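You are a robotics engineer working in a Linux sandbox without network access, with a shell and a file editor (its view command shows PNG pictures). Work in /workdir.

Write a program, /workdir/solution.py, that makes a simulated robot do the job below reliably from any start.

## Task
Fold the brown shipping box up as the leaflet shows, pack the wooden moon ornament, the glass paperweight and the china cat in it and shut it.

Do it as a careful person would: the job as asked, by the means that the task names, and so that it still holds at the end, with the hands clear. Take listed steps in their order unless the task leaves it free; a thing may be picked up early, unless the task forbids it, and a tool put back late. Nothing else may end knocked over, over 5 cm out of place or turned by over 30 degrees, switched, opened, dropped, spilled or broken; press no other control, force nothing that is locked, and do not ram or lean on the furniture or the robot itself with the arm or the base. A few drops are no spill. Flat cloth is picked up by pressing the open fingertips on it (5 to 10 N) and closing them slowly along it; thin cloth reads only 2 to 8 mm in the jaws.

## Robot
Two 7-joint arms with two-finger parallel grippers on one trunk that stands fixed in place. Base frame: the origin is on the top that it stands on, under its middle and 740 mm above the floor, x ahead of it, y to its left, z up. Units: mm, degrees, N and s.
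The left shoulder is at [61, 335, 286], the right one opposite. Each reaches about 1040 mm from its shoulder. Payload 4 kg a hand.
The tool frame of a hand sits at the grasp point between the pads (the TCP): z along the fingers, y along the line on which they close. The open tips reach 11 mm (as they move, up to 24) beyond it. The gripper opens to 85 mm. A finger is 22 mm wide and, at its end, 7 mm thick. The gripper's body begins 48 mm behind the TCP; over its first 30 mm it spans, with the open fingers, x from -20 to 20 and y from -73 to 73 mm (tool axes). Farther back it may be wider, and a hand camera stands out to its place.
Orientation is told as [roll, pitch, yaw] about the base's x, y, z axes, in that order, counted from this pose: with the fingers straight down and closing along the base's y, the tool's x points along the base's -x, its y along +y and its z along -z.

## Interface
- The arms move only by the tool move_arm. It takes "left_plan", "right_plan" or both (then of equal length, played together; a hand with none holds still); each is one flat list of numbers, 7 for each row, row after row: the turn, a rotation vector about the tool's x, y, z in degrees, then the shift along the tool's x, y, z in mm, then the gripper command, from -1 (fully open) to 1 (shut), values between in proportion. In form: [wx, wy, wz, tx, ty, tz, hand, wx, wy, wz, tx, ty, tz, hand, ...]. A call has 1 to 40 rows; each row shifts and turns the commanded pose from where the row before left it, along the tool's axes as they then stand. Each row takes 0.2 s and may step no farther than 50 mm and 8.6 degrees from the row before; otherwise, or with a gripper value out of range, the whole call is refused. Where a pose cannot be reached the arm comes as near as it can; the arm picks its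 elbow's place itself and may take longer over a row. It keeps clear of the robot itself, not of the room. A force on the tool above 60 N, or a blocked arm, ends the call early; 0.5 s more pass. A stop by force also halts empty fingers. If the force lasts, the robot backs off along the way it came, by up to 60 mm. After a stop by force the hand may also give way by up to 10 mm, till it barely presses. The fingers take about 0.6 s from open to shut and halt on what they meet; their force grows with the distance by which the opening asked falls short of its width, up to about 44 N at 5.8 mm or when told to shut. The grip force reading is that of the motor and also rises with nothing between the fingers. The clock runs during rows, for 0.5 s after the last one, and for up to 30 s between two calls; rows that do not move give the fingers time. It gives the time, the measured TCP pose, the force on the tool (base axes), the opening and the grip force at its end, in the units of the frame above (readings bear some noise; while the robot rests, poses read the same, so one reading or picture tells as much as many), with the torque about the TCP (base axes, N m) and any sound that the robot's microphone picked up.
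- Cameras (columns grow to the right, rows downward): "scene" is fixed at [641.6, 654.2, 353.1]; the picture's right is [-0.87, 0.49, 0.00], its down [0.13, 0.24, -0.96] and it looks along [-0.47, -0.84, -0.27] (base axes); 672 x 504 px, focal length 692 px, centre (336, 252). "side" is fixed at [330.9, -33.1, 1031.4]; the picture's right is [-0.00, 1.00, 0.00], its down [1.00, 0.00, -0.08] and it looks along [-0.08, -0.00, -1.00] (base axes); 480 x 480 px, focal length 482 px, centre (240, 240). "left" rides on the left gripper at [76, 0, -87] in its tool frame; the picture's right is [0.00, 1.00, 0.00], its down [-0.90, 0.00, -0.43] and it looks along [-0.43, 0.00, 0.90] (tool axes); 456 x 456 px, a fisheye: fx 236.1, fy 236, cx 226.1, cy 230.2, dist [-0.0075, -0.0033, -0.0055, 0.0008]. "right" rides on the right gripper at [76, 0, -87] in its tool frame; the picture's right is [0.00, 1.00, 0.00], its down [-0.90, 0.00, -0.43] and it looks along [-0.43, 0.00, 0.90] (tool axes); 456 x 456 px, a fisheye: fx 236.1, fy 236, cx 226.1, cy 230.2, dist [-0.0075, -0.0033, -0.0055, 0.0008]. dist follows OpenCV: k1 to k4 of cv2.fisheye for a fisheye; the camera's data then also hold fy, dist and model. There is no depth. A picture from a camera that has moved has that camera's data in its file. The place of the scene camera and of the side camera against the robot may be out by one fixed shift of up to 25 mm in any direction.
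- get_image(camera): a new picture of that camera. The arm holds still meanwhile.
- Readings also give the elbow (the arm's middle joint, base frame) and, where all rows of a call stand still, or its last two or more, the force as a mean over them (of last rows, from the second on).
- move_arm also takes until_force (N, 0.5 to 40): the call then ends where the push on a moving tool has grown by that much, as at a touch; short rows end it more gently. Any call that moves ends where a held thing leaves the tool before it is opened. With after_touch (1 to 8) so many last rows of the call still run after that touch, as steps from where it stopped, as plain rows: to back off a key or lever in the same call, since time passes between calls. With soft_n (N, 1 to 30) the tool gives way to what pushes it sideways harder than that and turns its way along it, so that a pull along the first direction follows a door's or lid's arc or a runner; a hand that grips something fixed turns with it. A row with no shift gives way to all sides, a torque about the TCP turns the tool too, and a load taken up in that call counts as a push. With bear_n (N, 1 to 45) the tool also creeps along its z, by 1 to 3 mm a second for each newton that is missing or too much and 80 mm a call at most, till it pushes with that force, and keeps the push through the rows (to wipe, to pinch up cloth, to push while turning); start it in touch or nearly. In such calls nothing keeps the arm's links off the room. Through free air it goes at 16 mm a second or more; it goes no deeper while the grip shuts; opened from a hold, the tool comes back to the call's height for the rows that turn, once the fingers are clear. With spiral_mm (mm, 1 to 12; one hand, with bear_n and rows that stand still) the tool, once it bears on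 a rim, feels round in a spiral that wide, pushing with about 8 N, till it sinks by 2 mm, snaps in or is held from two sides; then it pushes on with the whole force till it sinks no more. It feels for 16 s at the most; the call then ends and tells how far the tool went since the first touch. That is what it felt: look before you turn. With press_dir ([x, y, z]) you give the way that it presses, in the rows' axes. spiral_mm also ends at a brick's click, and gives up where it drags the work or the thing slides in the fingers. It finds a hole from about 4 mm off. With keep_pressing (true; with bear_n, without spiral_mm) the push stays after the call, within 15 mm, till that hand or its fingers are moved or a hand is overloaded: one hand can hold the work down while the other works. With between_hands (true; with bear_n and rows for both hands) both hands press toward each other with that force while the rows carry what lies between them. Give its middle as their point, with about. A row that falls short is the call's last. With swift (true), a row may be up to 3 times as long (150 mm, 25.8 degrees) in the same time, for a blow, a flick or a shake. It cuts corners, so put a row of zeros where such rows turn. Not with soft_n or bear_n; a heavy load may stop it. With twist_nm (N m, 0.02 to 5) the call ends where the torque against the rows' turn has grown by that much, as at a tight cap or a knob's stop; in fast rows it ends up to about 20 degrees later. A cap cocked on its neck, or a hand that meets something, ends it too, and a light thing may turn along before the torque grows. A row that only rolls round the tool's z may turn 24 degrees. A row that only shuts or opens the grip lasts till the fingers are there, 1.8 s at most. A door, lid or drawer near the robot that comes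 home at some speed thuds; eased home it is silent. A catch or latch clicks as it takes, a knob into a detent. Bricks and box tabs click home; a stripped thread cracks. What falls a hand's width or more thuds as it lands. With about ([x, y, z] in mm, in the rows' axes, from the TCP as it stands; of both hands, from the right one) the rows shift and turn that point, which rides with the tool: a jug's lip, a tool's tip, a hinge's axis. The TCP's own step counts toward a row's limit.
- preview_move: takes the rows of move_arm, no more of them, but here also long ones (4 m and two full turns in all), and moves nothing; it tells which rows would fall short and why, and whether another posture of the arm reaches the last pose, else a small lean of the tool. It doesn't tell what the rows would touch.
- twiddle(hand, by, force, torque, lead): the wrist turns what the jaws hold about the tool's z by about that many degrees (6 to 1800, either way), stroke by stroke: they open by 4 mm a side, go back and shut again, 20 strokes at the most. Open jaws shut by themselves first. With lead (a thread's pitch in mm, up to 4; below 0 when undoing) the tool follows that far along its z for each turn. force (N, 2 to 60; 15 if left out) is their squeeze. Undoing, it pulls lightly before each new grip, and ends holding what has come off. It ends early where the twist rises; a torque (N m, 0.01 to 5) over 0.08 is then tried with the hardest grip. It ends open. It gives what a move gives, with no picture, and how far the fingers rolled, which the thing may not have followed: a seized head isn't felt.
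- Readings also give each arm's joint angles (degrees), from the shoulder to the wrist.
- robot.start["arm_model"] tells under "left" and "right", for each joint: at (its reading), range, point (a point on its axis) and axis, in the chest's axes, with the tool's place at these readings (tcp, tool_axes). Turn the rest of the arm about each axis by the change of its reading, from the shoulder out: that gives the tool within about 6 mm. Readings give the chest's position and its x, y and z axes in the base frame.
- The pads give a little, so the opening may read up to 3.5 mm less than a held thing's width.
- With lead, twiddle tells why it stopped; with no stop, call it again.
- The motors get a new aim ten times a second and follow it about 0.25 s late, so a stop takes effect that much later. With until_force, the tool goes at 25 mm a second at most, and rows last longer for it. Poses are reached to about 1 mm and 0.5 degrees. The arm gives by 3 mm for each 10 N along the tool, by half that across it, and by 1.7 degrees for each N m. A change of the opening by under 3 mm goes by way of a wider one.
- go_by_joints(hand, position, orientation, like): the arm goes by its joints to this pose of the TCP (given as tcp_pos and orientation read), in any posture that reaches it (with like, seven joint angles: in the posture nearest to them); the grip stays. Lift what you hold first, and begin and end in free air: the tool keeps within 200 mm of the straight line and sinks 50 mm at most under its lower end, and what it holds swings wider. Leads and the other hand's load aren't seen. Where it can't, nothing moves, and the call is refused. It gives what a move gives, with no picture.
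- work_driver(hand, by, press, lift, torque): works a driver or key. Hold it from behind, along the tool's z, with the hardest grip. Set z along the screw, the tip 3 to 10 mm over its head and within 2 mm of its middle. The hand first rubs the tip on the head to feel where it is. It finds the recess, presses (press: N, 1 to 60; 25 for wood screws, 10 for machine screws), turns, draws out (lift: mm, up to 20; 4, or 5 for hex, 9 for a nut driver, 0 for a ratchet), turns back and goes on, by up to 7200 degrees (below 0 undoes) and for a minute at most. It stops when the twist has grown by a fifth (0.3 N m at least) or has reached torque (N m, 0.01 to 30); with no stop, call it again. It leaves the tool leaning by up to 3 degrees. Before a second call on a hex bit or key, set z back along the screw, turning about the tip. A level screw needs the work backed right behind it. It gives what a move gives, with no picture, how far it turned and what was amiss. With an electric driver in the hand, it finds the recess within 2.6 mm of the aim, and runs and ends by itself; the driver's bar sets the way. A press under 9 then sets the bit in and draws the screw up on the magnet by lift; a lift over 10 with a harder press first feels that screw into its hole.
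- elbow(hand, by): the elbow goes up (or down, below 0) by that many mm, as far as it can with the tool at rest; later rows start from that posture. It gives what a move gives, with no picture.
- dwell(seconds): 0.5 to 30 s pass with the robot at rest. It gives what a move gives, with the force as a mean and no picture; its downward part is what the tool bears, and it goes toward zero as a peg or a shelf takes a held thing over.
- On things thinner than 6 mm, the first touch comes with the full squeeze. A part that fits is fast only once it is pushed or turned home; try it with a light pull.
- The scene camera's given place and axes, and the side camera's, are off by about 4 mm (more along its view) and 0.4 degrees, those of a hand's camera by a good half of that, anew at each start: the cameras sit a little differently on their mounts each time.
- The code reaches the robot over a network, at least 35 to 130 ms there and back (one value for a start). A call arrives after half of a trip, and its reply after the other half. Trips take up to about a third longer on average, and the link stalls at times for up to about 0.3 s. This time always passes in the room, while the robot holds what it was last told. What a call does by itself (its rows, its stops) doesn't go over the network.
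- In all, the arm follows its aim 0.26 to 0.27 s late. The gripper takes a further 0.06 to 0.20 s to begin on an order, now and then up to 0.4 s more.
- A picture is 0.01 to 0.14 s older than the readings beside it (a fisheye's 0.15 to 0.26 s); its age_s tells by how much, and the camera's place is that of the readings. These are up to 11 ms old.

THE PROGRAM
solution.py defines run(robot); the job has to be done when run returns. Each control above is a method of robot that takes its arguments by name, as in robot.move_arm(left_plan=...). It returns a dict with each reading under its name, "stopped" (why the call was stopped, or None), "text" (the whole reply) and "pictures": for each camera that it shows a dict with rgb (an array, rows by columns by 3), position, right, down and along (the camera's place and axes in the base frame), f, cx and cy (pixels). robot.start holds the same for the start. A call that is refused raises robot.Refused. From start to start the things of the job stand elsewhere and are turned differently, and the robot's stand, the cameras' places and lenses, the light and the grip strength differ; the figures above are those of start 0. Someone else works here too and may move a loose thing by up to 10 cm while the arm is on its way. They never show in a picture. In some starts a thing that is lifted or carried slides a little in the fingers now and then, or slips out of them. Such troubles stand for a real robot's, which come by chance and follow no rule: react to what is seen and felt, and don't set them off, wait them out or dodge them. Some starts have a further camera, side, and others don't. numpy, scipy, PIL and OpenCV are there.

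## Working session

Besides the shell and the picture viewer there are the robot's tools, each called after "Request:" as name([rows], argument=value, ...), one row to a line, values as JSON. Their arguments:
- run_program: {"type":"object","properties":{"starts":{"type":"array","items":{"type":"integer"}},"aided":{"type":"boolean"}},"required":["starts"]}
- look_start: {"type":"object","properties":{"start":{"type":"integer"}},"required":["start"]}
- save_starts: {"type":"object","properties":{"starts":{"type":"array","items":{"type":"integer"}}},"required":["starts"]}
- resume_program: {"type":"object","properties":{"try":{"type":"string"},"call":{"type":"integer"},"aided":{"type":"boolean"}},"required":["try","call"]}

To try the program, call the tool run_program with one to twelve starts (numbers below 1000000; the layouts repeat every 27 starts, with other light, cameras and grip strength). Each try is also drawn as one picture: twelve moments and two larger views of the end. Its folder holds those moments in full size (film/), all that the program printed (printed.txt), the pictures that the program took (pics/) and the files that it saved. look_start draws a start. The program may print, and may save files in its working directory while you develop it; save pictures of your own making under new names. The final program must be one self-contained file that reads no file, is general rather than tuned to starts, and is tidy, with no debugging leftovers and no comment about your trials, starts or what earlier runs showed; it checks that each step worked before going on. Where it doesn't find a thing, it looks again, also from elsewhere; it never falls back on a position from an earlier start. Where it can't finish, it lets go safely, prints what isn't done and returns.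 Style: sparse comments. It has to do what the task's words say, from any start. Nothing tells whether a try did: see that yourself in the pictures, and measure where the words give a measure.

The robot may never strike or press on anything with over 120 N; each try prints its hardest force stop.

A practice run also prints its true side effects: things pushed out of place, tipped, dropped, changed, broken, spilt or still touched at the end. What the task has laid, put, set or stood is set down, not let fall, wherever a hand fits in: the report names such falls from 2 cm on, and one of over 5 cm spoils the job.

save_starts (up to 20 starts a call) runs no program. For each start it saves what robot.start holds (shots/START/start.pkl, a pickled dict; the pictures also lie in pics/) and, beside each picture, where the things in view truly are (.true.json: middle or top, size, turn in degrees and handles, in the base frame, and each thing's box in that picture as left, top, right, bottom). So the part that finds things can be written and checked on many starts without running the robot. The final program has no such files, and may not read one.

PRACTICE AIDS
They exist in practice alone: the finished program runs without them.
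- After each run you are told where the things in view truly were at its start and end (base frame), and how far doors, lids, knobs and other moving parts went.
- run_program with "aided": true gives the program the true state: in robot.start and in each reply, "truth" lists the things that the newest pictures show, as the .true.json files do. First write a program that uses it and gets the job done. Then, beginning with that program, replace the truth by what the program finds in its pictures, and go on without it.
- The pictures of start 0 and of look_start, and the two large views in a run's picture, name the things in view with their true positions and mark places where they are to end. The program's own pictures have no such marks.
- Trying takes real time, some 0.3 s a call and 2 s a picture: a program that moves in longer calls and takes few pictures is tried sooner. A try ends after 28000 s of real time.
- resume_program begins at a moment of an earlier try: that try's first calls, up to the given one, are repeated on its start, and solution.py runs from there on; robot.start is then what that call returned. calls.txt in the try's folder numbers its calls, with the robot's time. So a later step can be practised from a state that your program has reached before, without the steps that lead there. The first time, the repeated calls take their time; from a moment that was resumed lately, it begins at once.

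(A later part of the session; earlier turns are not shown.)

```bash
cd /workdir; cat src/a_base.py src/b_model.py
```

```text
"""Folds a mailer box up from its flat blank, packs three ornaments in it and shuts it.

Units: mm, degrees, N, s. A pose is (TCP position, tool axes). The box's own frame has its
origin under the middle of its floor, with the lid toward +y.
"""
import re
from functools import cached_property
from itertools import product
from types import SimpleNamespace

import cv2
import numpy as np
from scipy import ndimage
from scipy.sparse.csgraph import dijkstra
from scipy.spatial import cKDTree
from scipy.spatial.transform import Rotation

X, Y, UP = np.eye(3)
TIP = 23.8 * UP
OPEN_TIP = 10.5 * UP
WIDE = 85


class Trouble(Exception):
    """A step can't go on."""


# Geometry

def vec(*values):
    return np.array(values, float)


def norm(v):
    return np.linalg.norm(v, axis=-1)


def unit(v):
    return v / np.maximum(norm(v), 1e-9)[..., None]


def dot(a, b):
    return (a * b).sum(-1)


def sind(angle):
    return np.sin(np.radians(angle))


def cosd(angle):
    return np.cos(np.radians(angle))


def wrap(angle):
    return (angle + 180) % 360 - 180


def bearing(v):
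    return np.degrees(np.arctan2(v[..., 1], v[..., 0]))


def toward(angle, length=1):
    return vec(cosd(angle), sind(angle)) * length


def rotation(vectors):
    return Rotation.from_rotvec(np.radians(vectors).reshape(-1, 3)).as_matrix().reshape(*vectors.shape, 3)


def turn(axis, angle):
    return rotation(np.multiply.outer(angle, axis))


def twist(a, b):
    """The rotation vector from axes a to axes b, in a."""
    return Rotation.from_matrix(a.T @ b).as_rotvec(degrees=True)


def down(yaw, lean=(0, 0)):
    """Tool axes with the fingers down, the camera toward yaw and the wrist leaning toward lean."""
    return rotation(np.asarray(lean, float) @ [Y, -X]) @ turn(UP, yaw) * (1, -1, -1)


def yaw_and_lean(axes):
    back = -axes[:, 2]
    lean = unit(back[:2]) * np.degrees(np.arctan2(norm(back[:2]), back[2]))
    return bearing(rotation(lean @ [-Y, X]) @ axes[:, 0]), lean


def reach_to(point, yaw, lean=(0, 0), edge=(0, 0), end=TIP):
    """The pose that puts the fingers' end, or the spot `edge` beside its middle, at a point."""
    axes = down(yaw, lean)
    return vec(*point) - axes @ (end + down(yaw).T @ vec(*edge, 0)), axes


def tip_of(pose):
    return pose[0] + pose[1] @ TIP


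def shifted(pose, by):
    return pose[0] + by, pose[1]


def raised_to(pose, height):
    return shifted(pose, UP * max(0, height - tip_of(pose)[2]))


def stacked(poses):
    return np.array([p for p, _ in poses]), np.array([axes for _, axes in poses])


def between(start, poses, step=45, spin=8):
    """Poses at short steps along straight lines of the fingertips."""
    path = []
    for pose in poses:
        a, b, change = tip_of(start), tip_of(pose), twist(start[1], pose[1])
        count = int(max(norm(b - a) / step, norm(change) / spin) + .999) or 1
        for k in np.arange(1, count + 1) / count:
            axes = start[1] @ rotation(change * k)
            path.append((a + (b - a) * k - axes @ TIP, axes))
        start = pose
    return path


class Frame:
    """An upright frame on the table."""

    def __init__(self, x, y, yaw):
        self.origin, self.yaw, self.axes = vec(x, y, 0), yaw, turn(UP, yaw)

    def point(self, p):
        return self.origin + np.asarray(p, float) @ self.axes.T

    def local(self, p):
        return (p - self.origin) @ self.axes

    def pose(self, pose):
        return self.point(pose[0]), self.axes @ pose[1]

    def inner(self, x, y, yaw):
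        return Frame(*self.point([x, y, 0])[:2], self.yaw + yaw)


# The box

def both_sides(half):
    return half + [(-x, y) for x, y in reversed(half)]


def cut_pattern():
    """Each panel's parent, a point of its crease, its outward direction and its flat outline."""
    panels = {
        'floor': (None, (0, 0), (0, 1), both_sides([(99, -76.5), (99, 76.5)])),
        'front': ('floor', (0, -76.5), (0, -1), both_sides([(100.5, -121.5), (100.5, -76.5)])),
        'rim': ('front', (0, -121.5), (0, -1), both_sides([(98, -128.2), (98, -121.5)])),
        'inner': ('rim', (0, -128.2), (0, -1), both_sides([(38, -171), (40, -174), (68, -174), (71, -171), (94, -171), (96, -128.2)])),
        'back': ('floor', (0, 76.5), (0, 1), both_sides([(100.5, 76.5), (100.5, 121.5)])),
        'lid': ('back', (0, 121.5), (0, 1), both_sides([(95.5, 121.5), (95.5, 264.6)])),
        'flap': ('lid', (0, 264.6), (0, 1), both_sides([(91, 264.6), (78.2, 302.7)])),
    }
    for s, tag in ((1, '+'), (-1, '-')):
        for name, parent, crease, outward, outline in (
                ('side', 'floor', (99, 0), (1, 0), [(99, -74.5), (144.5, -74.5), (144.5, 74.5), (99, 74.5)]),
                ('front ear', 'side' + tag, (0, -73.5), (0, -1),
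                 [(102, -73.5), (102, -131.3), (132, -131.3), (142.7, -112), (142.7, -73.5)]),
                ('back ear', 'side' + tag, (0, 73.2), (0, 1),
                 [(102, 73.2), (142.6, 73.2), (142.6, 108), (132, 126.5), (102, 126.5)]),
                ('wing', 'lid', (94.6, 0), (1, 0),
                 [(94.6, 127), (108.5, 136), (122.5, 151.5), (131.7, 170), (131.7, 245.3), (94.6, 259.5)])):
            panels[name + tag] = (parent, (s * crease[0], crease[1]), (s * outward[0], outward[1]),
                                  [(s * x, y) for x, y in outline])
    return panels


def along_outline(outline, spacing):
    """Evenly spread points of an outline at half the card's thickness, and the directions there."""
    points, tangents = [], []
    corners = [vec(x, y, 1.5) for x, y in outline]
    for a, b in zip(corners, corners[1:] + corners[:1]):
        count = max(1, round(norm(b - a) / spacing))
        points += [a + (b - a) * (k + .5) / count for k in range(count)]
        tangents += [unit(b - a)] * count
    return np.array(points), np.array(tangents)


def closed_outline(outline, spacing):
    corners = [vec(x, y, 1.5) for x, y in outline]
    return np.vstack([np.linspace(a, b, int(norm(b - a) / spacing) + 1, endpoint=False)
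                      for a, b in zip(corners, corners[1:] + corners[:1])])


PANELS = cut_pattern()
EDGES = {name: along_outline(panel[3], 7) for name, panel in PANELS.items()}
OUTLINES = {name: closed_outline(panel[3], 16) for name, panel in PANELS.items()}


class Box(Frame):
    """The box's place and the angles of its creases (0 is flat)."""

    def __init__(self, x, y, yaw, angles=None):
        super().__init__(x, y, yaw)
        self.angles = dict.fromkeys(PANELS, 0.) | (angles or {})
        self.place = vec(x, y, yaw)

    def folded(self, angles):
        return Box(*self.place, self.angles | angles)

    def moved(self, place):
        return Box(*place, self.angles)

    def panels(self):
        """For each panel, the turn and shift that take it from the flat blank to where it is."""
        placed = {None: (self.axes, self.origin)}
        for name, (parent, crease, outward, _) in PANELS.items():
            axes, origin = placed[parent]
            fold, pivot = turn(np.cross(vec(*outward, 0), UP), self.angles[name]), vec(*crease, 1.5)
            placed[name] = axes @ fold, origin + axes @ (pivot - fold @ pivot)
        del placed[None]
        return placed

    def outlines(self):
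        return {name: OUTLINES[name] @ axes.T + origin for name, (axes, origin) in self.panels().items()}

    def cloud(self):
        """Points on the edges and faces of all panels."""
        points = []
        for outline in self.outlines().values():
            middle = outline.mean(0)
            points += [outline, (2 * outline[::2] + middle) / 3, (outline[::4] + 2 * middle) / 3]
        return np.vstack(points)

    def raised(self):
        points = self.cloud()
        return points[points[:, 2] > 8]


# The robot, as spheres

UPPER_ARM, FOREARM, WRIST = 420.8, 314.4, 309.5
SHOULDERS = {1: vec(60, 330, 286), -1: vec(60, -330, 286)}
ARM_RADII = vec(48, 48, 50, 54, 52, 52)


def hand_spheres(gap):
    """Rows of x, y, z and radius in the tool frame, up to the wrist."""
    k = gap / WIDE
    finger = [(0, gap / 2 + 3 * k, 14 - 13 * k, 11), (0, 3 + 47 * k, -4 - 14 * k, 13),
              (0, 14 + 36 * k, -30 - 10 * k, 21), (0, 36 + 14 * k, -63, 23), (55, 25, -160, 26)]
    middle = [(0, 0, -74, 30), (0, 0, -110, 43), (0, 0, -150, 46), (80, 0, -90, 26),
              (0, 0, -200, 48), (0, 0, -255, 50), (0, 0, -WRIST, 54)]
    return np.array(finger + [(x, -y, z, r) for x, y, z, r in finger] + middle)


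def hand_at(p, axes, gap):
    spheres = hand_spheres(gap)
    return p[..., None, :] + spheres[:, :3] @ np.swapaxes(axes, -1, -2), spheres[:, 3]


def arm_at(side, p, axes, gap, elbow=None):
    """An arm's sphere centres and radii, and how far it is from its joints' ends, in about mm."""
    shoulder, along = SHOULDERS[side], axes[..., 2]
    wrist = p - WRIST * along
    span, out = norm(wrist - shoulder), unit(wrist - shoulder)
    across = unit(np.cross(UP, out))
    if elbow is None:
        c = np.clip((UPPER_ARM ** 2 + span ** 2 - FOREARM ** 2) / (2 * UPPER_ARM * span), -1, 1)[..., None]
        elbow = shoulder + UPPER_ARM * (c * out + np.sqrt(1 - c * c) * np.cross(out, across))
    forearm = unit(wrist - elbow)
    bend_axis = np.cross(forearm, along)
    bend_axis = unit(bend_axis * np.sign(dot(bend_axis, across) + 1e-9)[..., None])
    roll = np.degrees(np.arccos(np.clip(-dot(bend_axis, axes[..., 1]), -1, 1)))
    bend = np.degrees(np.arccos(np.clip(dot(forearm, along), -1, 1)))
    slack = np.min([span - 244, 715 - span, 158 - roll, 2 * (115 - bend), 8 + bend * .7], axis=0)
    links = [wrist + (elbow - wrist) * k for k in (.25, .5, .75, 1)]
    links += [elbow + (shoulder - elbow) * k for k in (.22, .45)]
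    centres, radii = hand_at(p, axes, gap)
    return np.concatenate([centres, np.stack(links, -2)], -2), np.r_[radii, ARM_RADII], slack


def trunk_spheres():
    spheres = [(0, 0, z, 47) for z in (0, 25, 55)] + [(x, 0, 106, 28) for x in range(-90, 51, 20)]
    spheres += [(-.12 * (z - 100), 0, z, 30) for z in range(130, 720, 30)]
    for x, y, _ in SHOULDERS.values():
        spheres += [(x, y, z, 49 if z < 220 else 66) for z in range(0, 301, 25)]
    return np.array(spheres, float)


TRUNK = trunk_spheres()


def apart(a, a_radii, b, b_radii=0):
    """The least gap between two sets of spheres."""
    squares = dot(a, a)[..., :, None] + dot(b, b)[..., None, :] - 2 * a @ np.swapaxes(b, -1, -2)
    gaps = np.sqrt(np.maximum(squares, 0)) - a_radii[:, None] - b_radii
    return gaps.min((-1, -2), initial=999)
```

```bash
cd /workdir; cat src/g_steps.py
```

```text
# The steps

HOVER = 110


def holding(spots, card):
    ways = styles(spot=spots, yaw=any_yaw(90), lean=leans(20))
    return Role(ways, lambda way: [reach_to((*way.spot, z), way.yaw, way.lean) for z in (HOVER, 3)], card, bears=True)


class Step:
    """A step of the job. The working hand makes the fold while the other holds the box down.

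    Subclasses give the name, the crease angles that result, the ways of each hand and the motion.
    """
    result, help, press, hold_height, gap, hover = {}, None, 42, 3, 0, HOVER
    footing = np.array([(x, y, 0) for x in (-60, 60) for y in (-50, 50)], float)

    def prepare(self, before):
        """Works out the card's shapes during the step, from its shape before."""
        self.before, self.after = before, before.folded(self.result)
        self.swept = np.vstack([shape.raised()[::2] for shape in self.shapes()])

    def shapes(self):
        return [self.before, self.after]

    def card_except(self, *names):
        return self.before.folded(dict.fromkeys(names, 0)).raised()

    @cached_property
    def hands_apart(self):
        if not self.help:
            return AMPLE
        (work, a), (helper, b) = (hand_at(role.p, role.axes, role.gap) for role in (self.work, self.help))
        return np.array([apart(way[:, None, None], a, helper, b).min((0, 2)) for way in work])

    def starts(self, plan):
        """The poses, in the box's frame, from which the two hands begin."""
        return raised_to(self.path(plan.work)[0], self.hover), self.help and raised_to(self.hold_pose(plan.help), HOVER)

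    def hold_pose(self, way):
        return reach_to((*way.spot, self.hold_height), way.yaw, way.lean)

    def consider(self, job):
        """Takes in whatever else than the box the step depends on."""

    def attempt(self, job):
        """One go at the step. Returns whether the pictures then show it done."""
        plan = arrange(self, job.box, job.room, job.arms)
        job.note('plan', step=self.name, plan=plan)
        if min(plan.margin, setting(self, job.box, job.room)) < LEAST:
            raise Trouble('there is no room for it')
        if not job.begin(plan, [pose and job.box.pose(pose) for pose in self.starts(plan)], self.gap):
            raise Trouble('the box was moved')
        try:
            self.perform(job, plan)
            job.box = job.box.folded(self.result)
        except Trouble as trouble:
            print(f'While {self.name}: {trouble}.')
        job.lift_hands(plan.side)
        job.locate(job.look())
        self.work.costs[self.work.ways.index(plan.work)] += 4
        return self.done(job)

    def perform(self, job, plan):
        worker, helper = job.arms[plan.side], job.arms[-plan.side]
        if self.help:
            job.hold(helper, self.hold_pose(plan.help), self.press)
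        self.motion(job, worker, plan.work)

    def role(self, ways, card):
        def whole(path):
            return [raised_to(path[0], self.hover), *path, raised_to(path[-1], HOVER)]

        return Role(ways, lambda way: whole(self.path(way)), card, self.gap)


class Crease(Step):
    """Catches a flat panel by its edge, lifts it and bends it far enough to stay at its angle."""

    def __init__(self, name, panel, middle, width, offsets, bend, rest, spots):
        self.name, self.panel, self.width, self.bend, self.offsets, self.spots = name, panel, width, bend, offsets, spots
        self.result = self.at(rest)
        self.frame = Frame(*middle, bearing(vec(*PANELS[panel][2])))
        self.footing = self.frame.point([(width + 32, 0, 0), (-100, 0, 0)])

    def at(self, angle):
        """The crease angles with the panel at this one. Ears that hang on it get splayed by the table."""
        return {self.panel: angle} | {name: -30 * (angle > 50) for name, panel in PANELS.items() if panel[0] == self.panel}

    def shapes(self):
        return [self.before.folded(self.at(angle)) for angle in (45, 90, self.bend)]

    @cached_property
    def work(self):
        ways = styles(along=self.offsets, yaw={0: 0, 180: .5}, tilt=tilts(12, 22))
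        return self.role(ways, self.before.raised())

    @cached_property
    def help(self):
        spots = {tuple(self.frame.point([*spot, 0])[:2]): cost for spot, cost in self.spots.items()}
        return holding(spots, np.vstack([shape.raised() for shape in self.shapes()]))

    def pose(self, way, out, z, lean=6):
        return self.frame.pose(reach_to((out, way.along, z), way.yaw, (-lean, way.tilt), (-11, 0)))

    def path(self, way):
        end = self.width * cosd(self.bend)
        return [self.pose(way, self.width + 9, 0), self.pose(way, .7 * self.width, .7 * self.width),
                self.pose(way, end, 25, 0), self.pose(way, end, 15, 0)]

    def motion(self, job, arm, way):
        w, k, angle = self.width, self.width / 45.5, job.box.angles[self.panel]
        outward = job.box.axes @ self.frame.axes[:, 0]
        ground = beyond = 0

        def stroke(*points):
            job.move(arm, *[job.box.pose(self.pose(way, out + beyond, z + ground, *lean)) for out, z, *lean in points])

        if angle < 22:
            ground = job.touch(arm, job.box.pose(self.pose(way, w + 9, 0)))
            out = w - 13
            stroke((w + 4, -.5), (w - .5, -1), (w - 6.5, -1.5), (out, -2))
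            for _ in range(3):
                lack = 21 - arm.force @ outward
                if lack > 2:
                    out -= min(8, lack)
                    stroke((out, -2))
            give = arm.lag @ outward
            beyond = out + give - w
            job.note('edge', beyond=beyond, give=give, ground=ground, force=arm.force @ outward)
            if arm.force @ outward < 13 or not -16 < beyond < 8:
                raise Trouble('the finger missed the edge')
            stroke(*[(w * cosd(t) - give * share, w * sind(t) - 2) for t, share in
                     ((3, 1), (6, 1), (10, 1), (14, 1), (18, 1), (22, 1), (26, .95), (31, .85), (36, .75), (42, .6))])
        else:
            stroke((w * cosd(angle) + 14, 60, 3), (w * cosd(angle) + 12, min(29 * k, w * sind(angle) - 10), 3))
        stroke(*[(out * k, 29 * k, lean) for out, lean in ((19, 5), (14, 4), (9, 2), (4, 0), (-2, 0))
                 if out * k < w * cosd(angle) + 10])
        if self.bend > 135:
            out, z = -.85 * w - 10, w * sind(self.bend) + 1
            stroke(*[(u * k, v * k, 0) for u, v in ((-9, 30), (-17, 30), (-27, 28), (-38, 24))],
                   *[(out, max(z, v * k), 0) for v in (20, 13, 0)])
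            job.dwell(6)
            stroke(*[(u * k, v * k, 0) for u, v in ((-36, 26), (-23, 34), (-9, 38), (6, 38), (21, 38))])
        else:
            job.dwell(1)
            stroke(*[(out, 24, 0) for out in (6, 12, 20, 30, 40)])

    def done(self, job):
        job.choose([self.at(angle) for angle in range(0, 125, 5)])
        return job.box.angles[self.panel] > (74 if self.bend > 135 else 28)


class Ear(Step):
    """Sweeps one of the side walls' ears round into the box."""
    press = 15

    def __init__(self, name, panel, across, end):
        self.name, self.panel, self.across, self.end, self.result = name, panel, across, end, {panel: 90}

    def shapes(self):
        return [self.before.folded({self.panel: angle}) for angle in (-35, 30, 90, 150)]

    @cached_property
    def work(self):
        # A hand that leans onto the ear's top edge tips the wall, and the ear then digs into the card below.
        away = {lean: cost for lean, cost in leans(14, 26).items() if toward(15) * (self.across, self.end) @ lean >= 0}
        return self.role(styles(yaw={0: 0, 90: 1, 180: 0, 270: 1}, lean=away), self.card_except(self.panel))

    @cached_property
    def help(self):
        spots = {(x, y): abs(x) / 40 for x, y in ((0, 220), (-55, 190), (55, 190), (0, -150), (-60, -150), (60, -150))}
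        return holding(spots | {(0, -self.end * 30): 1}, np.vstack([shape.raised() for shape in self.shapes()]))

    def pose(self, way, angle, clear):
        along, behind = vec(-self.across * sind(angle), self.end * cosd(angle)), vec(self.across * cosd(angle), self.end * sind(angle))
        half = np.abs(vec(*behind, 0) @ down(way.yaw)[:, :2]) @ (11, 4.6)
        slant = min(0, behind @ way.lean) * -.3
        spot = vec(self.across * 100, self.end * 73.4) + 40 * along + (1.5 + half + slant + clear) * behind
        return reach_to((*spot, 9 + norm(vec(*way.lean)) / 7), way.yaw, way.lean)

    def beside_wall(self, way, x):
        return reach_to((self.across * x, self.end * 58, 35), way.yaw, way.lean, (-self.across * (4.6 if way.yaw % 180 else 11), 0))

    def path(self, way):
        return [*(self.pose(way, angle, 0) for angle in (-50, 20, 90, 150)), self.beside_wall(way, 114)]

    def motion(self, job, arm, way):
        first = min(job.box.angles[self.panel], 40) - 12

        def stroke(angles, clear):
            job.move(arm, *[job.box.pose(self.pose(way, angle, clear)) for angle in angles])

        start = job.box.pose(self.pose(way, first, 10))
        job.move(arm, raised_to(start, 65), raised_to(start, 30), start, step=20, rest=0)
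        stroke(np.linspace(first + 5, max(30, first + 10), 5), -1)
        job.note('ear', force=job.box.axes.T @ arm.force)
        if norm(arm.force) > 7:
            stroke([15, 0], 6)
            raise Trouble('the ear caught on the card')
        stroke(np.linspace(45, 150, 9), -1)
        job.dwell(3)
        stroke(np.linspace(150, 80, 5), 2)
        # The wall has given way outward, and only an upright one will stop the front.
        outside, upright = (job.box.pose(self.beside_wall(way, x)) for x in (114, 94.5))
        job.move(arm, raised_to(arm.aim, 65), raised_to(outside, 65), outside, upright, step=20)
        job.note('upright', force=job.box.axes.T @ arm.force)
        job.dwell(1.5)
        job.move(arm, outside, step=10)

    def done(self, job):
        return job.measure(self.panel, range(-50, 111, 10)) > 55


def rolled_edge(*angles):
    """Where the free edge of the front's three panels goes as their creases bend: inward and up."""
    slopes, lengths = np.cumsum(angles), vec(45, 6.7, 44)
    return vec(95.7 - lengths @ cosd(slopes), lengths @ sind(slopes))


class FrontUp(Step):
    """One open finger lifts the front's free edge by friction, so that the other gets under it and raises it."""
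    name, result, gap = 'raising the front', {'front': 48, 'rim': 2, 'inner': 1}, WIDE
    footing = np.array([(-90, -205, 0), (90, -205, 0), (0, 60, 0)], float)

    def shapes(self):
        return [self.before.folded({'front': angle}) for angle in (20, 50, 95)]

    @cached_property
    def work(self):
        return self.role(styles(hand={1: 0, -1: 0}, yaw={-90: 0, 90: .5}, lean={0: 0, 10: 4, -10: 6}), ())

    @cached_property
    def help(self):
        spots = {(0, 50): 0, (-40, 50): 1, (40, 50): 1, (0, 25): 0, (-45, 20): 1, (45, 20): 1}
        return holding(spots, np.vstack([shape.raised() for shape in self.shapes()]))

    @staticmethod
    def pose(way, finger, y, z, roll=0, skew=0):
        k = way.hand
        pose = reach_to((0, 0, z), way.yaw, (-k * roll, way.lean), (finger * k * 45.5, 11), OPEN_TIP)
        return Frame(k * (43 + finger * 45.5), y, k * skew).pose(pose)

    def path(self, way):
        return [self.pose(way, 1, -183, 0), self.pose(way, -1, -140, 50), self.pose(way, -1, -76, 64)]

    def motion(self, job, arm, way):
        def stroke(*poses, spin=8):
            job.move(arm, *[job.box.pose(self.pose(way, *pose)) for pose in poses], spin=spin)

        def edge(angles, push, drop=0):
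            return vec(push - 171, ground - drop) + rolled_edge(*angles)

        angle = job.box.angles['front']
        if angle < 18:
            ground = job.touch(arm, job.box.pose(self.pose(way, 1, -183, 0, -1, 4)))
            y = -174
            stroke(*[(1, u, ground - .3, -1, 4) for u in (-180, -177, y)])
            while arm.force @ job.box.axes[:, 1] > -4 and y < -163:
                y += 2
                stroke((1, y, ground - .3, -1, 4))
            force = -arm.force @ job.box.axes[:, 1]
            push = y + 171 + (9 - force) / 1.35
            job.note('front edge', y=y, force=force, push=push, ground=ground)
            stroke((1, *edge((0, 0, 0), push, 1), -1, 4), *[(1, *edge((t, t, t), push), -1, 4) for t in (2, 4, 6)])
            stroke((1, *edge((6, 6, 6), push), 8, 4), spin=5)
            drop = 91 * sind(8)
            stroke((1, *edge((6, 6, 6), push), 8, 0), (-1, *edge((6, 6, 6), push, drop), 8, -3), spin=2)
            stroke((-1, *edge((10, 9, 8), push - .5, drop), 4, -3), (-1, *edge((15, 12, 11), push - .5, drop), 0, -2),
                   *[(-1, *edge((t, 14, 12), push - .5, drop + more)) for t, more in ((22, 0), (30, 0), (40, 3), (50, 8))])
        else:
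            y, z = -76.5 - 95 * cosd(angle), max(6, min(64, 95 * sind(angle) - 20))
            stroke((-1, y - 14, 90), (-1, y - 14, z), (-1, y + 8, z))
        stroke((-1, -112, 68), (-1, -98, 66), (-1, -86, 64), (-1, -76, 64))
        job.dwell(3)
        stroke((-1, -100, 60), (-1, -135, 55), (-1, -165, 55), (-1, -180, 60))

    def done(self, job):
        return job.measure('front', range(0, 91, 8)) > 32


class RollOver(Step):
    """Rolls the front over the ears and down, then presses its rim till the tabs click into the floor."""
    name, result, hover = 'locking the front', {'front': 89, 'rim': 89, 'inner': 90}, 120

    def shapes(self):
        return [self.before, self.before.folded({'front': 92, 'rim': 20}), self.before.folded({'front': 90, 'rim': 90}), self.after]

    @cached_property
    def work(self):
        return self.role(styles(x={0: 0, 15: 1.5, -15: 1.5}, yaw={-90: 0, 90: .5}, tilt=tilts(12, 24)), ())

    @cached_property
    def help(self):
        spots = {(0, 58): 0, (-40, 55): 1, (40, 55): 1, (0, 100): 3}
        return holding(spots, np.vstack([shape.raised() for shape in self.shapes()]))

    @staticmethod
    def pose(way, y, z, lean=0):
        return reach_to((way.x, y, z), way.yaw, (way.tilt, lean), (0, -11))

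    def path(self, way):
        return [self.pose(way, -186, 62), self.pose(way, -92, 84), self.pose(way, -36, 68),
                self.pose(way, -40, 32), self.pose(way, -55, 14, 8), self.pose(way, -70, 12, 12)]

    def motion(self, job, arm, way):
        helper, forward = job.arms[-arm.side], job.box.axes[:, 1]

        def stroke(*points):
            job.move(arm, *[job.box.pose(self.pose(way, *point)) for point in points])

        def arc(angle, radius, push=1):
            return (-72 + radius * cosd(angle) - push * sind(angle),
                    47 + max(0, 2 - angle / 15) - radius * sind(angle) - push * cosd(angle), max(0, angle - 30) / 5)

        if job.box.angles['rim'] < 50:
            angle = job.box.angles['front']
            y, z = -76.5 - 95 * cosd(angle) - 38, min(62, 95 * sind(angle) - 12)
            stroke((y, 100), (y, z), *[point for point in ((-162, 62), (-142, 70)) if point[0] > y],
                   (-122, 78), (-102, 83), (-84, 84), (-70, 80))
< truncated lines 322-385 >
    def motion(self, job, arm, way):
        def stroke(*poses, **options):
            job.move(arm, *[job.box.pose(pose) for pose in poses], **options)

        angle = job.box.angles['back']
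        if angle < 6:
            stroke(raised_to(self.pinch(way, 0), 55), self.pinch(way, 0), step=15, rest=0)
            job.grip(arm, 0)
            if not 1 < arm.gap < 7:
                job.grip(arm, self.gap)
                raise Trouble('the fingers missed the flap')
            stroke(*[self.pinch(way, t) for t in range(4, 37, 4)])
            job.dwell(3)
            stroke(*[self.pinch(way, t) for t in range(32, 15, -4)])
            job.grip(arm, self.gap)
            job.move(arm, shifted(arm.aim, -55 * arm.aim[1][:, 2]), rest=0)
            angle = 7
        start = shifted(lid_edge(way, angle, 0), 16 * Y)
        arm.opening = 0
        job.travel({arm: job.box.pose(raised_to(start, 110 + 2 * angle))})
        stroke(start, *[lid_edge(way, t, max(0, t - 40) / 3.4) for t in (7, 12, 17, 23, 30, 40, 50, 60, 70, 80, 88, 94) if t >= angle], step=30)
        job.dwell(5)
        stroke(*[lid_edge(way, t, max(0, t - 40) / 4) for t in (80, 70, 60, 50, 40, 32)], shifted(lid_edge(way, 32, 0), vec(0, 20, 70)))

    def done(self, job):
        return job.measure('back', range(0, 71, 5)) > 28


class Pack(Step):
    """Takes an ornament and sets it down in the box. The hand keeps its lean, so the ornament stays upright."""
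    gap, LEANS = 70, tilts(12, 24, 34, 44)

    def __init__(self, ornament):
        self.name, self.ornament = f'packing the {ornament.name}', ornament

    @staticmethod
    def grasp(frame, yaw, lean, z):
        return frame.pose(reach_to((0, 0, z + 13 + abs(lean) / 7), yaw, toward(yaw, lean), end=10 * UP))

    @cached_property
    def work(self):
        slot = Frame(*self.ornament.slot, 0)
        ways = styles(yaw=any_yaw(180 if abs(slot.origin[0]) > 20 else 90), lean=self.LEANS)
        return Role(ways, lambda way: [self.grasp(slot, way.yaw, way.lean, z) for z in (65, 3)], self.before.raised(), self.gap)

    def consider(self, job):
        """Finds each arm's best grasp for each lean, with the ornament where it now stands."""
        place, turns = self.ornament.place, self.ornament.turns
        if place:
            skews = {yaw: abs(wrap(yaw * 360 / turns)) * turns / 360 * (turns > 10) for yaw in range(0, 360, 15)}
            ways = styles(yaw={yaw: min(skew / 4, 9) for yaw, skew in skews.items() if skew < 20 or turns > 90}, lean=dict.fromkeys(self.LEANS, 0))
            role = Role(ways, lambda way: [self.grasp(place, way.yaw, way.lean, z) for z in (85, 0)], gap=self.gap, with_box=False)
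            job.update_room(self.ornament)
            self.grasps = {}
            for side, arm in job.arms.items():
                rated = role.rate(side, None, job.room, arm)
                order = (rated.margins - rated.costs).argsort()
                best = {role.ways[k].lean: (role.ways[k].yaw, rated.margins[k] - role.ways[k].cost) for k in order}
                self.grasps[side] = {lean: yaw for lean, (yaw, _) in best.items()}
                self.work.limits[side] = vec(*[best[way.lean][1] for way in self.work.ways])
            job.update_room()

    def free_slot(self, job):
        others = [job.box.local(other.place.origin)[:2] for other in job.ornaments if other.packed]
        slots = vec(*product(range(-60, 61, 4), range(-22, 39, 6)))
        room = np.min([np.full(len(slots), 62), *(norm(slots - other) for other in others)], 0)
        return slots[(room - norm(slots - self.ornament.slot) / 20).argmax()]

    def approach(self, job):
        """Brings an open hand over the ornament, as often as it turns out to stand elsewhere."""
        ornament = self.ornament
        for _ in range(4):
            expected = ornament.place or job.search(ornament)
            self.consider(job)
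            plan = arrange(self, job.box, job.room, job.arms)
            job.note('carry', plan=plan, yaw=plan.margin > LEAST and self.grasps[plan.side][plan.work.lean])
            if plan.margin < LEAST:
                raise Trouble('no hand can get at it')
            arm, yaw = job.arms[plan.side], self.grasps[plan.side][plan.work.lean]
            arm.opening = 78
            over = self.grasp(expected, yaw, plan.work.lean, 85)
            drop = self.grasp(job.box.inner(*ornament.slot, 0), plan.work.yaw, plan.work.lean, 65)
            job.travel({job.arms[-plan.side]: job.clear_of(arm, between(over, [drop], 150, 40) + [over]), arm: over})
            place = job.sight(ornament, job.look(arm))
            if place and norm(place.origin - expected.origin) < 20:
                turned = wrap((place.yaw - expected.yaw) * 360 / ornament.turns) * ornament.turns / 360
                if abs(turned) < 16:
                    return plan, Frame(*place.origin[:2], expected.yaw + turned * (ornament.turns > 10) + yaw)
        raise Trouble('it was not where it was last seen')

    def take(self, job, arm, spot, lean):
        ornament = self.ornament
        job.move(arm, self.grasp(spot, 0, lean, 42), step=25)
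        if not job.sight(ornament, job.look(arm)) or norm(ornament.place.origin - spot.origin) > 9:
            raise Trouble('it was moved')
        if job.move(arm, self.grasp(spot, 0, lean, 0), step=5, until_force=5):
            raise Trouble('a finger came down on something')
        job.grip(arm, 0)
        job.note('grasp', gap=arm.gap, force=arm.force)
        if not ornament.width - 7 < arm.gap < 62:
            raise Trouble('the fingers missed it')
        arm.carrying = True
        job.update_room(ornament)
        job.move(arm, self.grasp(spot, 0, lean, 16), step=8)

    def attempt(self, job):
        plan, spot = self.approach(job)
        arm, way, slot = job.arms[plan.side], plan.work, self.free_slot(job)

        def setting(z):
            return self.grasp(job.box.inner(*slot, 0), way.yaw, way.lean, z + 3)

        try:
            self.take(job, arm, spot, way.lean)
            width = arm.gap
            for _ in range(3):
                job.travel({arm: setting(62)})
                if arm.gap < width - 8:
                    raise Trouble('it slipped out of the fingers')
                if job.locate(job.look()) < 10:
                    break
            job.move(arm, setting(62), setting(22), step=15, rest=1)
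            job.move(arm, setting(-6), step=3, until_force=2.5)
            job.note('set', z=arm.pose[0][2] - setting(0)[0][2], gap=arm.gap)
            self.ornament.place, arm.carrying = job.box.inner(*slot, way.yaw), False
            job.grip(arm, width + 12)
            job.move(arm, setting(20), setting(100), step=20)
        except Trouble as trouble:
            print(f'While {self.name}: {trouble}.')
            job.put_down(arm)
            job.lift(arm, HOVER)
        job.locate(job.look())
        return self.done(job)

    def done(self, job):
        place = self.ornament.place and job.sight(self.ornament, job.views)
        x, y = job.box.local(place.origin)[:2] if place else (999, 999)
        self.ornament.packed = abs(x) < 70 and -40 < y < 52
        job.update_room()
        return self.ornament.packed


class Preclose(Step):
    """Bends the lid over the box, up to where its wings would meet the sides, so that its crease takes a set."""
    name, result, press, hold_height, hover = 'creasing the lid', {'back': 49, 'lid': 28}, 20, 48, 170

    def shapes(self):
        return [self.before, self.before.folded({'back': 80}), self.before.folded({'back': 90, 'lid': 50})]

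    @cached_property
    def work(self):
        return self.role(styles(x={0: 0, 30: 1, -30: 1}, yaw={90: 0, -90: 4}, tilt=tilts(14, 28)), ())

    @cached_property
    def help(self):
        ways = styles(x={0: 0, 45: .5, -45: .5}, yaw={-90: 0}, tilt=tilts(15, 28), lean={-4: 2, -12: 0, -22: 1})
        return Role(ways, lambda way: [raised_to(self.hold_pose(way), HOVER), self.hold_pose(way)])

    def hold_pose(self, way):
        return reach_to((way.x, -74, 48), way.yaw, (way.tilt, way.lean), (0, 11))

    @staticmethod
    def on_lid(way, slope):
        return reach_to((way.x, 78 - 120 * cosd(slope) + 1.5 * sind(slope), 46.5 + 120 * sind(slope) + 1.5 * cosd(slope)),
                        way.yaw, (way.tilt, 15), (0, -11))

    def path(self, way):
        return [shifted(lid_edge(way, 30, 0), 14 * Y), lid_edge(way, 70, 12), self.on_lid(way, 80), self.on_lid(way, 40)]

    def motion(self, job, arm, way):
        def stroke(*poses):
            job.move(arm, *[job.box.pose(pose) for pose in poses])

        stroke(self.path(way)[0], *[lid_edge(way, t, t / 6) for t in (40, 50, 60, 70, 80)],
               *[self.on_lid(way, slope) for slope in (95, 85, 75, 65, 55, 48, 43, 39)])
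        job.dwell(6)
        stroke(*[self.on_lid(way, slope) for slope in (45, 55, 65, 75, 85, 95, 105)], lid_edge(way, 60, 10),
               shifted(lid_edge(way, 60, 10), vec(0, 20, 60)))

    def done(self, job):
        job.measure('lid', range(0, 51, 6))
        return job.box.angles['back'] + job.box.angles['lid'] > 58


class TuckWings(Step):
    """Both hands squeeze the wings in and carry the lid down till the wings are inside the walls."""
    name, result, hover = 'tucking the wings in', {'back': 76, 'lid': 76, 'wing+': 88, 'wing-': 88}, 190

    def shapes(self):
        return [self.before, self.before.folded({'back': 75, 'lid': 45}), self.after]

    def hand(self, across):
        return self.role(styles(across={across: 0}, yaw={0: 0, 180: 0}, tilt=tilts(16, 30)), ())

    work = cached_property(lambda self: self.hand(1))
    help = cached_property(lambda self: self.hand(-1))

    @staticmethod
    def pose(way, back, lid, half, depth, tilt, lean):
        slope, k = back + lid, way.across
        y, z = vec(76.5, 1.5) + toward(back, 45) + toward(slope, 92) + toward(slope + 90, depth)
        p, axes = reach_to((0, 0, 0), way.yaw, (lean * k, 0), (-11 * k, 0))
        pitch = turn(X, -np.clip(tilt + way.tilt, -36, 36))
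        return vec(k * half, y, z) + pitch @ p, pitch @ axes

    def path(self, way):
        return [self.pose(way, 49, 28, 138, 0, -23, 3), self.pose(way, 49, 28, 95, 17, -23, 14),
                self.pose(way, 80, 45, 95, 17, -5, 14), self.pose(way, 90, 74, 95, 17, 0, 14), self.pose(way, 90, 74, 115, 17, 0, 14)]

    def starts(self, plan):
        return [raised_to(self.path(way)[0], self.hover) for way in (plan.work, plan.help)]

    def perform(self, job, plan):
        ways = {job.arms[plan.side]: plan.work, job.arms[-plan.side]: plan.help}
        back, lid = job.box.angles['back'], job.box.angles['lid']
        wing, tilt = min(job.box.angles['wing+'], job.box.angles['wing-'], 50) - 5, max(-30, min(0, 54 - back - lid))

        def stroke(*points, step=45):
            job.play({arm: between(arm.aim, [job.box.pose(self.pose(way, *point)) for point in points], step) for arm, way in ways.items()})
            job.note('tuck', at=points[-1], forces=[job.box.axes.T @ arm.force for arm in ways])

        def depth(angle):
            return 15 - 37.4 * (1 - sind(angle))

        stroke((back, lid, 108 + 37.4 * cosd(wing), depth(wing), tilt, 3), step=20)
        stroke(*[(back, lid, 96 + 37.4 * cosd(t) - 3.5 * k, depth(t), tilt, 3)
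                 for k, t in zip(np.linspace(0, 1, 9), np.linspace(wing, 90, 9))])
        half = 92.5
        stroke((back, lid, half, 17, tilt, 14))
        for _ in range(2):
            half = 95.3 - np.mean([way.across * arm.lag @ job.box.axes[:, 0] for arm, way in ways.items()])
            stroke((back, lid, half, 17, tilt, 14))
        if min(way.across * arm.force @ job.box.axes[:, 0] for arm, way in ways.items()) < 2:
            stroke((back, lid, 135, 10, tilt, 8))
            raise Trouble('the fingers missed the wings')
        stroke(*[(back + (90 - back) * k, lid + (48 - lid) * k, half, 17, tilt * (1 - k), 14) for k in np.linspace(0, 1, 15)[1:]])
        for angle in (54, 60, 66, 74):
            stroke((90, angle - 3, half, 17, 0, 14), (90, angle, half, 17, 0, 14))
            if sum(arm.force[2] for arm in ways) > 14:
                break
        stroke(*[(90, angle, out, 17, 0, 14) for out in (96, 102, 115)])

    def done(self, job):
        return job.choose([self.after.angles, self.before.angles]) == 0


class Shut(Step):
    """Presses the lid home."""
    name, result, hover = 'shutting the lid', {'back': 90, 'lid': 91}, 150

    @cached_property
    def work(self):
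        return self.role(styles(yaw=any_yaw(45), lean=leans(15)), ())

    @staticmethod
    def pose(way, z):
        return reach_to((0, -40, z + norm(vec(*way.lean)) / 7), way.yaw, way.lean)

    def path(self, way):
        return [self.pose(way, 120), self.pose(way, 45)]

    def motion(self, job, arm, way):
        job.move(arm, job.box.pose(self.pose(way, 120)), job.box.pose(self.pose(way, 85)), step=15)
        for z in (75, 65, 58, 52, 47, 43):
            job.move(arm, job.box.pose(self.pose(way, z)), step=5)
            job.note('shut', z=z, force=arm.force)
            if arm.force[2] > 12:
                break
        self.home = job.box.pose(self.pose(way, 49))[0][2] > arm.pose[0][2]
        job.dwell(3)
        job.move(arm, shifted(arm.aim, 25 * UP), step=5)

    def done(self, job):
        return self.home and job.choose([self.after.angles, self.before.angles]) == 0


def all_steps(things):
    """The job's steps, in groups within which the order is free."""
    floor = {(x, y): (159 + x) / 25 + abs(y) / 40 for x in (-159, -125, -99) for y in (0, 45, -45)}
    lid = {(-140, 0): 0, (-140, -45): 1, (-140, 35): 1, (-110, -50): 2, (-110, 35): 2}
    walls = [Crease(f'folding the {name} side up', 'side' + tag, (99 * s, 0), 45.5, {0: 0, 35: 2, -35: 2}, 156, 87, floor)
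             for name, tag, s in (('right', '+', 1), ('left', '-', -1))]
    ears = [Ear(f'folding the {name} {end} ear in', f'{end} ear{tag}', s, e)
            for end, e in (('front', -1), ('back', 1)) for name, tag, s in (('right', '+', 1), ('left', '-', -1))]
    wings = [Crease(f'creasing the {name} wing', 'wing' + tag, (94.6 * s, 207), 37.4, {0: 0, 20: 1.5, -20: 1.5}, 92, 46,
                    {(u, v * s): cost for (u, v), cost in lid.items()}) for name, tag, s in (('right', '+', 1), ('left', '-', -1))]
    flap = Crease('creasing the flap', 'flap', (0, 264.6), 38.4, {0: 0, 40: 1, -40: 1}, 171, 98,
                  {(-125, 0): 0, (-125, 45): 1, (-125, -45): 1})
    groups = [walls, ears, [FrontUp()], [RollOver()], wings + [flap], [BackUp()], *([Pack(thing)] for thing in things),
              [Preclose()], [TuckWings()], [Shut()]]
    shape = Box(0, 0, 0)
    for group in groups:
        before, shape = shape, shape.folded({name: angle for step in group for name, angle in step.result.items()})
        for step in group:
            step.prepare(shape.folded({name: before.angles[name] for name in step.result}))
    return groups
```

```bash
cd /workdir; sed -n 312,392p src/g_steps.py; cat dev/x1.py; cat dev/resume.py; cat dev/patch.py
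```

```text
        def arc(angle, radius, push=1):
            return (-72 + radius * cosd(angle) - push * sind(angle),
                    47 + max(0, 2 - angle / 15) - radius * sind(angle) - push * cosd(angle), max(0, angle - 30) / 5)

        if job.box.angles['rim'] < 50:
            angle = job.box.angles['front']
            y, z = -76.5 - 95 * cosd(angle) - 38, min(62, 95 * sind(angle) - 12)
            stroke((y, 100), (y, z), *[point for point in ((-162, 62), (-142, 70)) if point[0] > y],
                   (-122, 78), (-102, 83), (-84, 84), (-70, 80))
            stroke((-58, 73), (-47, 69), (-36, 68))
            stroke((-39, 67), (-43, 66), (-43, 66), (-41.5, 58), (-41.5, 58), (-40.5, 50))
        else:
            stroke((-25, 100), (-25, 60))
        held = helper.pose[0]
        for angle in (30, 60, 90):
            stroke(*[arc(t, 32 + t / 15) for t in (angle - 20, angle - 10, angle)])
            job.note('roll', angle=angle, force=job.box.axes.T @ arm.force)
            if norm(arm.force) > 32:
                stroke((-30, 60))
                raise Trouble('the inner wall jammed')
        for push in range(7, 45, 5):
            stroke(arc(90, 38, push))
            reached = -72 - push + (arm.lag - helper.pose[0] + held) @ forward
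            job.note('push', push=push, reached=reached, force=job.box.axes.T @ arm.force)
            if reached < -71 or norm(arm.force) > 38:
                break
        slid = (helper.pose[0] - held) @ forward
        stroke((-72 + slid, 10, 12), (-62 + slid, 11, 12), (-50 + slid, 14, 10), (-48 + slid, 70))
        clicks = job.clicks
        job.touch(arm, job.box.pose(reach_to((way.x, -73 + slid, 48), way.yaw)), above=14)
        for _ in range(6):
            if arm.force[2] < 27:
                job.move(arm, shifted(arm.aim, -3 * UP))
        job.note('rim', z=tip_of(arm.pose)[2], force=arm.force, clicks=job.clicks - clicks)
        self.seated = tip_of(arm.pose)[2] < 50 and arm.force[2] > 20
        job.box = job.box.folded(self.result)

    def done(self, job):
        if job.measure('front', range(40, 91, 7)) > 80 and job.clicks >= 2:
            job.box = job.box.folded(self.result)
            return True
        return False


def lid_edge(way, angle, lean, drop=15):
    """A closed hand behind the far edge of the lid, with the back and lid raised as one."""
    return reach_to((way.x, 76.5 + 189 * cosd(angle), 1.5 + 189 * sind(angle) - drop), way.yaw, (way.tilt, lean), (0, -11))


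class BackUp(Step):
    """Lifts the lid by its flap, then pushes the back up from behind so that it stays raised."""
    name, result, press, gap = 'raising the back', {'back': 41}, 25, 30

    def shapes(self):
        return [self.before.folded({'back': angle}) for angle in (0, 30, 60, 90)]

    @cached_property
    def work(self):
        return self.role(styles(x={0: 0, 35: 1, -35: 1}, grip={0: 0, 180: 0}, yaw={90: 0, -90: 4}, tilt=tilts(14, 28)), ())

    @cached_property
    def help(self):
        return holding({(0, -20): 0, (-35, -20): .5, (35, -20): .5}, np.vstack([shape.raised() for shape in self.shapes()]))

    @staticmethod
    def pinch(way, angle):
        p, axes = reach_to((way.x, 261, 20), way.grip, (way.tilt, -8), end=14 * UP)
        hinge = vec(way.x, 76.5, 1.5)
        return hinge + turn(X, angle) @ (p - hinge) * (1 + angle / 1500), turn(X, .9 * angle) @ axes

    def path(self, way):
        return [self.pinch(way, 0), self.pinch(way, 36), lid_edge(way, 5, 0), lid_edge(way, 50, 8), lid_edge(way, 94, 16)]

    def motion(self, job, arm, way):
        def stroke(*poses, **options):
            job.move(arm, *[job.box.pose(pose) for pose in poses], **options)

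        angle = job.box.angles['back']
        if angle < 6:
            stroke(raised_to(self.pinch(way, 0), 55), self.pinch(way, 0), step=15, rest=0)


def _ang():
    return ' '.join(w for w in _true()[5:].strip(' []').split() if w[:2] in ('FW', 'WT', 'IW', 'RS', 'LS', 'RF', 'LF') or w[0] in '-0123456789')
def experiment(job, groups):
    job.box = job.box.folded(groups[0][0].result); step = groups[1][0]
    for a in job.arms.values(): a.aim, a.pressing = a.pose, False
    plan = arrange(step, job.box, job.room, job.arms)
    _log(_fmt(plan))
    job.begin(plan, [pose and job.box.pose(pose) for pose in step.starts(plan)], 0)
    arm, helper, way = job.arms[plan.side], job.arms[-plan.side], plan.work
    job.hold(helper, step.hold_pose(plan.help), 42)
    def go(*points):
        for point in points:
            job.move(arm, job.box.pose(step.pose(way, *point)))
            _log(_fmt(point), 'F', _fmt(job.box.axes.T @ arm.force), _ang().replace('=', ''))
            if norm(arm.force) > 35: raise Trouble('jam')
    go((-178, 100), (-178, 60), (-142, 70), (-102, 83), (-84, 84), (-70, 80), (-62, 75), (-55, 71), (-48, 69), (-41, 68), (-47, 66), (-45, 58), (-42, 50),
       (-41, 43), (-41, 36, 0), (-44, 28, 3), (-48, 21, 5), (-53, 16, 8), (-59, 16, 10), (-65, 17, 12), (-71, 18, 12), (-77, 19, 12), (-83, 19, 12), (-88, 19, 12), (-72, 19, 12), (-60, 19, 12), (-50, 19, 10), (-48, 70))
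    job.look()
    job.touch(arm, job.box.pose(reach_to((way.x, -72, 48), way.yaw)), above=14)
    for _ in range(6):
        if arm.force[2] < 27:
            job.move(arm, shifted(arm.aim, -3 * UP)); _log(tip_of(arm.pose)[2], 'F', _fmt(job.box.axes.T @ arm.force), _ang())
    job.lift_hands(plan.side); job.look()


# ---- resuming (development only) ----
import glob as _glob
def _restore(robot, name, call):
    folder = _glob.glob(f'/workdir/runs/{name}*')[0]
    state = _pickle.load(open(f'{folder}/state{call:03d}.pkl', 'rb')); saved = _pickle.load(open(f'{folder}/room.pkl', 'rb'))
    _pickle.dump(saved, open('room.pkl', 'wb'))
    _take(robot.start); _S.calls = call
    job = Job(robot); job.box = Box(*state['box'][0], state['box'][1]); job.clicks = state['clicks']
    job.room.things, job.room.front = saved['things'].astype(np.float32) * 2, saved['front']
    for s, a in job.arms.items():
        a.camera.mount, t = state['cams'][s]; a.camera.table, a.camera.card = t[:2], [*t, .125][2]; a.aim, a.opening, a.pressing = state['arms'][s]
    for o, (place, packed) in zip(job.ornaments, state['things']): o.place, o.packed = place and Frame(*place), packed
    job.update_room()
    groups = all_steps(job.ornaments)
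    while not any(s.name == state['step'] for s in groups[0]): groups.pop(0)
    groups[0] = [s for s in groups[0] if s.name == state['step'] or not all(job.box.angles[n] > .6 * v for n, v in s.result.items() if v > 0)]
    return job, groups
def run(robot):
    job, groups = _restore(robot, *RESUME[:2])
    try:
        if 'experiment' in globals(): experiment(job, groups)
        else: job.work_through(groups[:RESUME[2]])
    except Trouble as t: print('TROUBLE', t)
    except Exception: _log('CRASH', _tb.format_exc()); raise
    _log('END', _true(), 'cpu', round(_time.process_time()))


# ---- development only ----
import pickle as _pickle, time as _time, builtins as _builtins, traceback as _tb
_LOG = open('log.txt', 'a')
_B = 'brown shipping box'
_SHORT = {'right side':'RS','left side':'LS','right front ear':'RFE','left front ear':'LFE','right back ear':'RBE','left back ear':'LBE','front wall':'FW','wall top':'WT','inner wall':'IW','back wall':'BW','lid':'LID','lid flap':'FL','right lid wing':'RW','left lid wing':'LW'}
_MINE = dict(zip(['side+','side-','front ear+','front ear-','back ear+','back ear-','front','rim','inner','back','lid','flap','wing+','wing-'], _SHORT.values()))
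_S = SimpleNamespace(truth={}, calls=0, time=0, looks=0, job=None)
def _take(r):
    t = r.get('truth') or ()
    for x in (t['things'] if isinstance(t, dict) else t): _S.truth[x['name']] = x
def _fmt(v):
    if isinstance(v, Box): return '[%.0f %.0f %.1f' % tuple(v.place) + ''.join(f' {k}={v.angles[n]:.0f}' for n, k in _MINE.items() if abs(v.angles[n]) > .7) + ']'
    if isinstance(v, Frame): return '[%.0f %.0f %.0f]' % (*v.origin[:2], v.yaw)
    if isinstance(v, SimpleNamespace): return '{' + ' '.join(f'{k}={_fmt(x)}' for k, x in vars(v).items() if k != 'cost') + '}'
    if isinstance(v, (float, np.floating)): return f'{v:.2f}' if abs(v) < 1 else f'{v:.1f}' if abs(v) < 60 else f'{v:.0f}'
    if isinstance(v, (tuple, list, np.ndarray)): return '(' + ','.join(f'{x:.0f}' if isinstance(x, (float, np.floating)) else _fmt(x) for x in v) + ')'
    return str(v)
def _log(*a):
    _LOG.write(f'#{_S.calls} {_S.time:.0f}s ' + ' '.join(map(str, a)) + '\n'); _LOG.flush()
def print(*a):
    _log('PRINT', *a); _builtins.print(*a)
def _true():
    t = _S.truth.get(_B)
    if not t: return ''
    H = {_SHORT[n[19:]]: u['now'] for n, u in _S.truth.items() if n.startswith(_B) and 'now' in u and n[19:] in _SHORT}
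    return 'TRUE [%.0f %.0f %.1f' % (*t['centre'][:2], t['yaw']) + (f" tilt={t['tilt']}" if t['tilt'] else '') + ''.join(f' {k}={H[k]:.0f}' for k in _SHORT.values() if abs(H.get(k, 0)) > .7) + ']'
def _note(self, tag, **k):
    extra = ''
    if tag in ('locate', 'tuck', 'roll', 'push', 'rim', 'shut', 'survey', 'upright'): extra = _true()
    if tag == 'sight' and k['name'] in _S.truth: t = _S.truth[k['name']]; extra = f"TRUE {t['centre']} {t['yaw']} {t['tilt']}"
    _log(tag, *[f'{n}={_fmt(v)}' for n, v in k.items()], extra)
Job.note = _note
_call = Hands.call
def _logged_call(self, control, **a):
    r = _call(self, control, **a)
    _S.job = self; _S.calls += control != 'preview_move' or 1; _S.time = r.get('time_s', _S.time)
    _take(r)
    if r.get('stopped') and 'changed by as much' not in r['stopped']: _log('STOP', r['stopped'])
    for l in r['text'].split('\n'):
        if l.startswith('heard') or ('short by' in l and shortfalls({'text': l}) and max(m for _, m in shortfalls({'text': l})) > 3): _log(control, l[:260])
    return r
Hands.call = _logged_call
_look = Hands.look
def _saved_look(self, *arms):
    views = _look(self, *arms); _S.looks += 1
    pics = [(dict(v.lens, rgb=cv2.imencode('.png', v.lens['rgb'])[1]), [a.name for a in self.arms.values() if a.camera is v.camera][0], v.camera.mount, np.r_[v.camera.table, v.camera.card], np.packbits(v.clear)) for v in views]
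    box = self.box and (self.box.place, self.box.angles)
    _pickle.dump(dict(pics=pics, box=box, truth=dict(_S.truth), call=_S.calls, poses={a.name: a.pose for a in self.arms.values()}), open('look%03d.pkl' % _S.calls, 'wb'))
    return views
Hands.look = _saved_look
def _saved_attempt(step, self):
    state = dict(box=(self.box.place, self.box.angles), step=step.name, clicks=self.clicks, cams={s: (a.camera.mount, np.r_[a.camera.table, a.camera.card]) for s, a in self.arms.items()},
                 things=[(o.place and (*o.place.origin[:2], o.place.yaw), o.packed) for o in self.ornaments], arms={s: (a.aim, a.opening, a.pressing) for s, a in self.arms.items()})
    _pickle.dump(state, open('state%03d.pkl' % _S.calls, 'wb'))
    ok = type(step)._attempt(step, self); _log('DONE' if ok else 'FAILED', step.name, _fmt(self.box), _true()); return ok
for _c in (Step, Pack): _c._attempt, _c.attempt = _c.attempt, _saved_attempt
_survey = Job.survey
def _saved_survey(self):
    _survey(self)
    self.note('survey', box=self.box, front=self.room.front, things=[o.place for o in self.ornaments], true=[_S.truth.get(o.name, {}).get('centre', ()) for o in self.ornaments])
    _pickle.dump(dict(things=np.clip(self.room.things / 2, 0, 255).astype(np.uint8), front=self.room.front, box=self.box.place, ornaments=[o.place and (*o.place.origin[:2], o.place.yaw) for o in self.ornaments]), open('room.pkl', 'wb'))
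Job.survey = _saved_survey
_run = run
def run(robot):
    _take(robot.start)
    try: _run(robot)
    except Exception: _log('CRASH', _tb.format_exc()); raise
    _log('END', _true(), 'cpu', round(_time.process_time()))
_all_steps = all_steps
def all_steps(things):
    return _all_steps(things)[:globals().get('GROUPS')]
```

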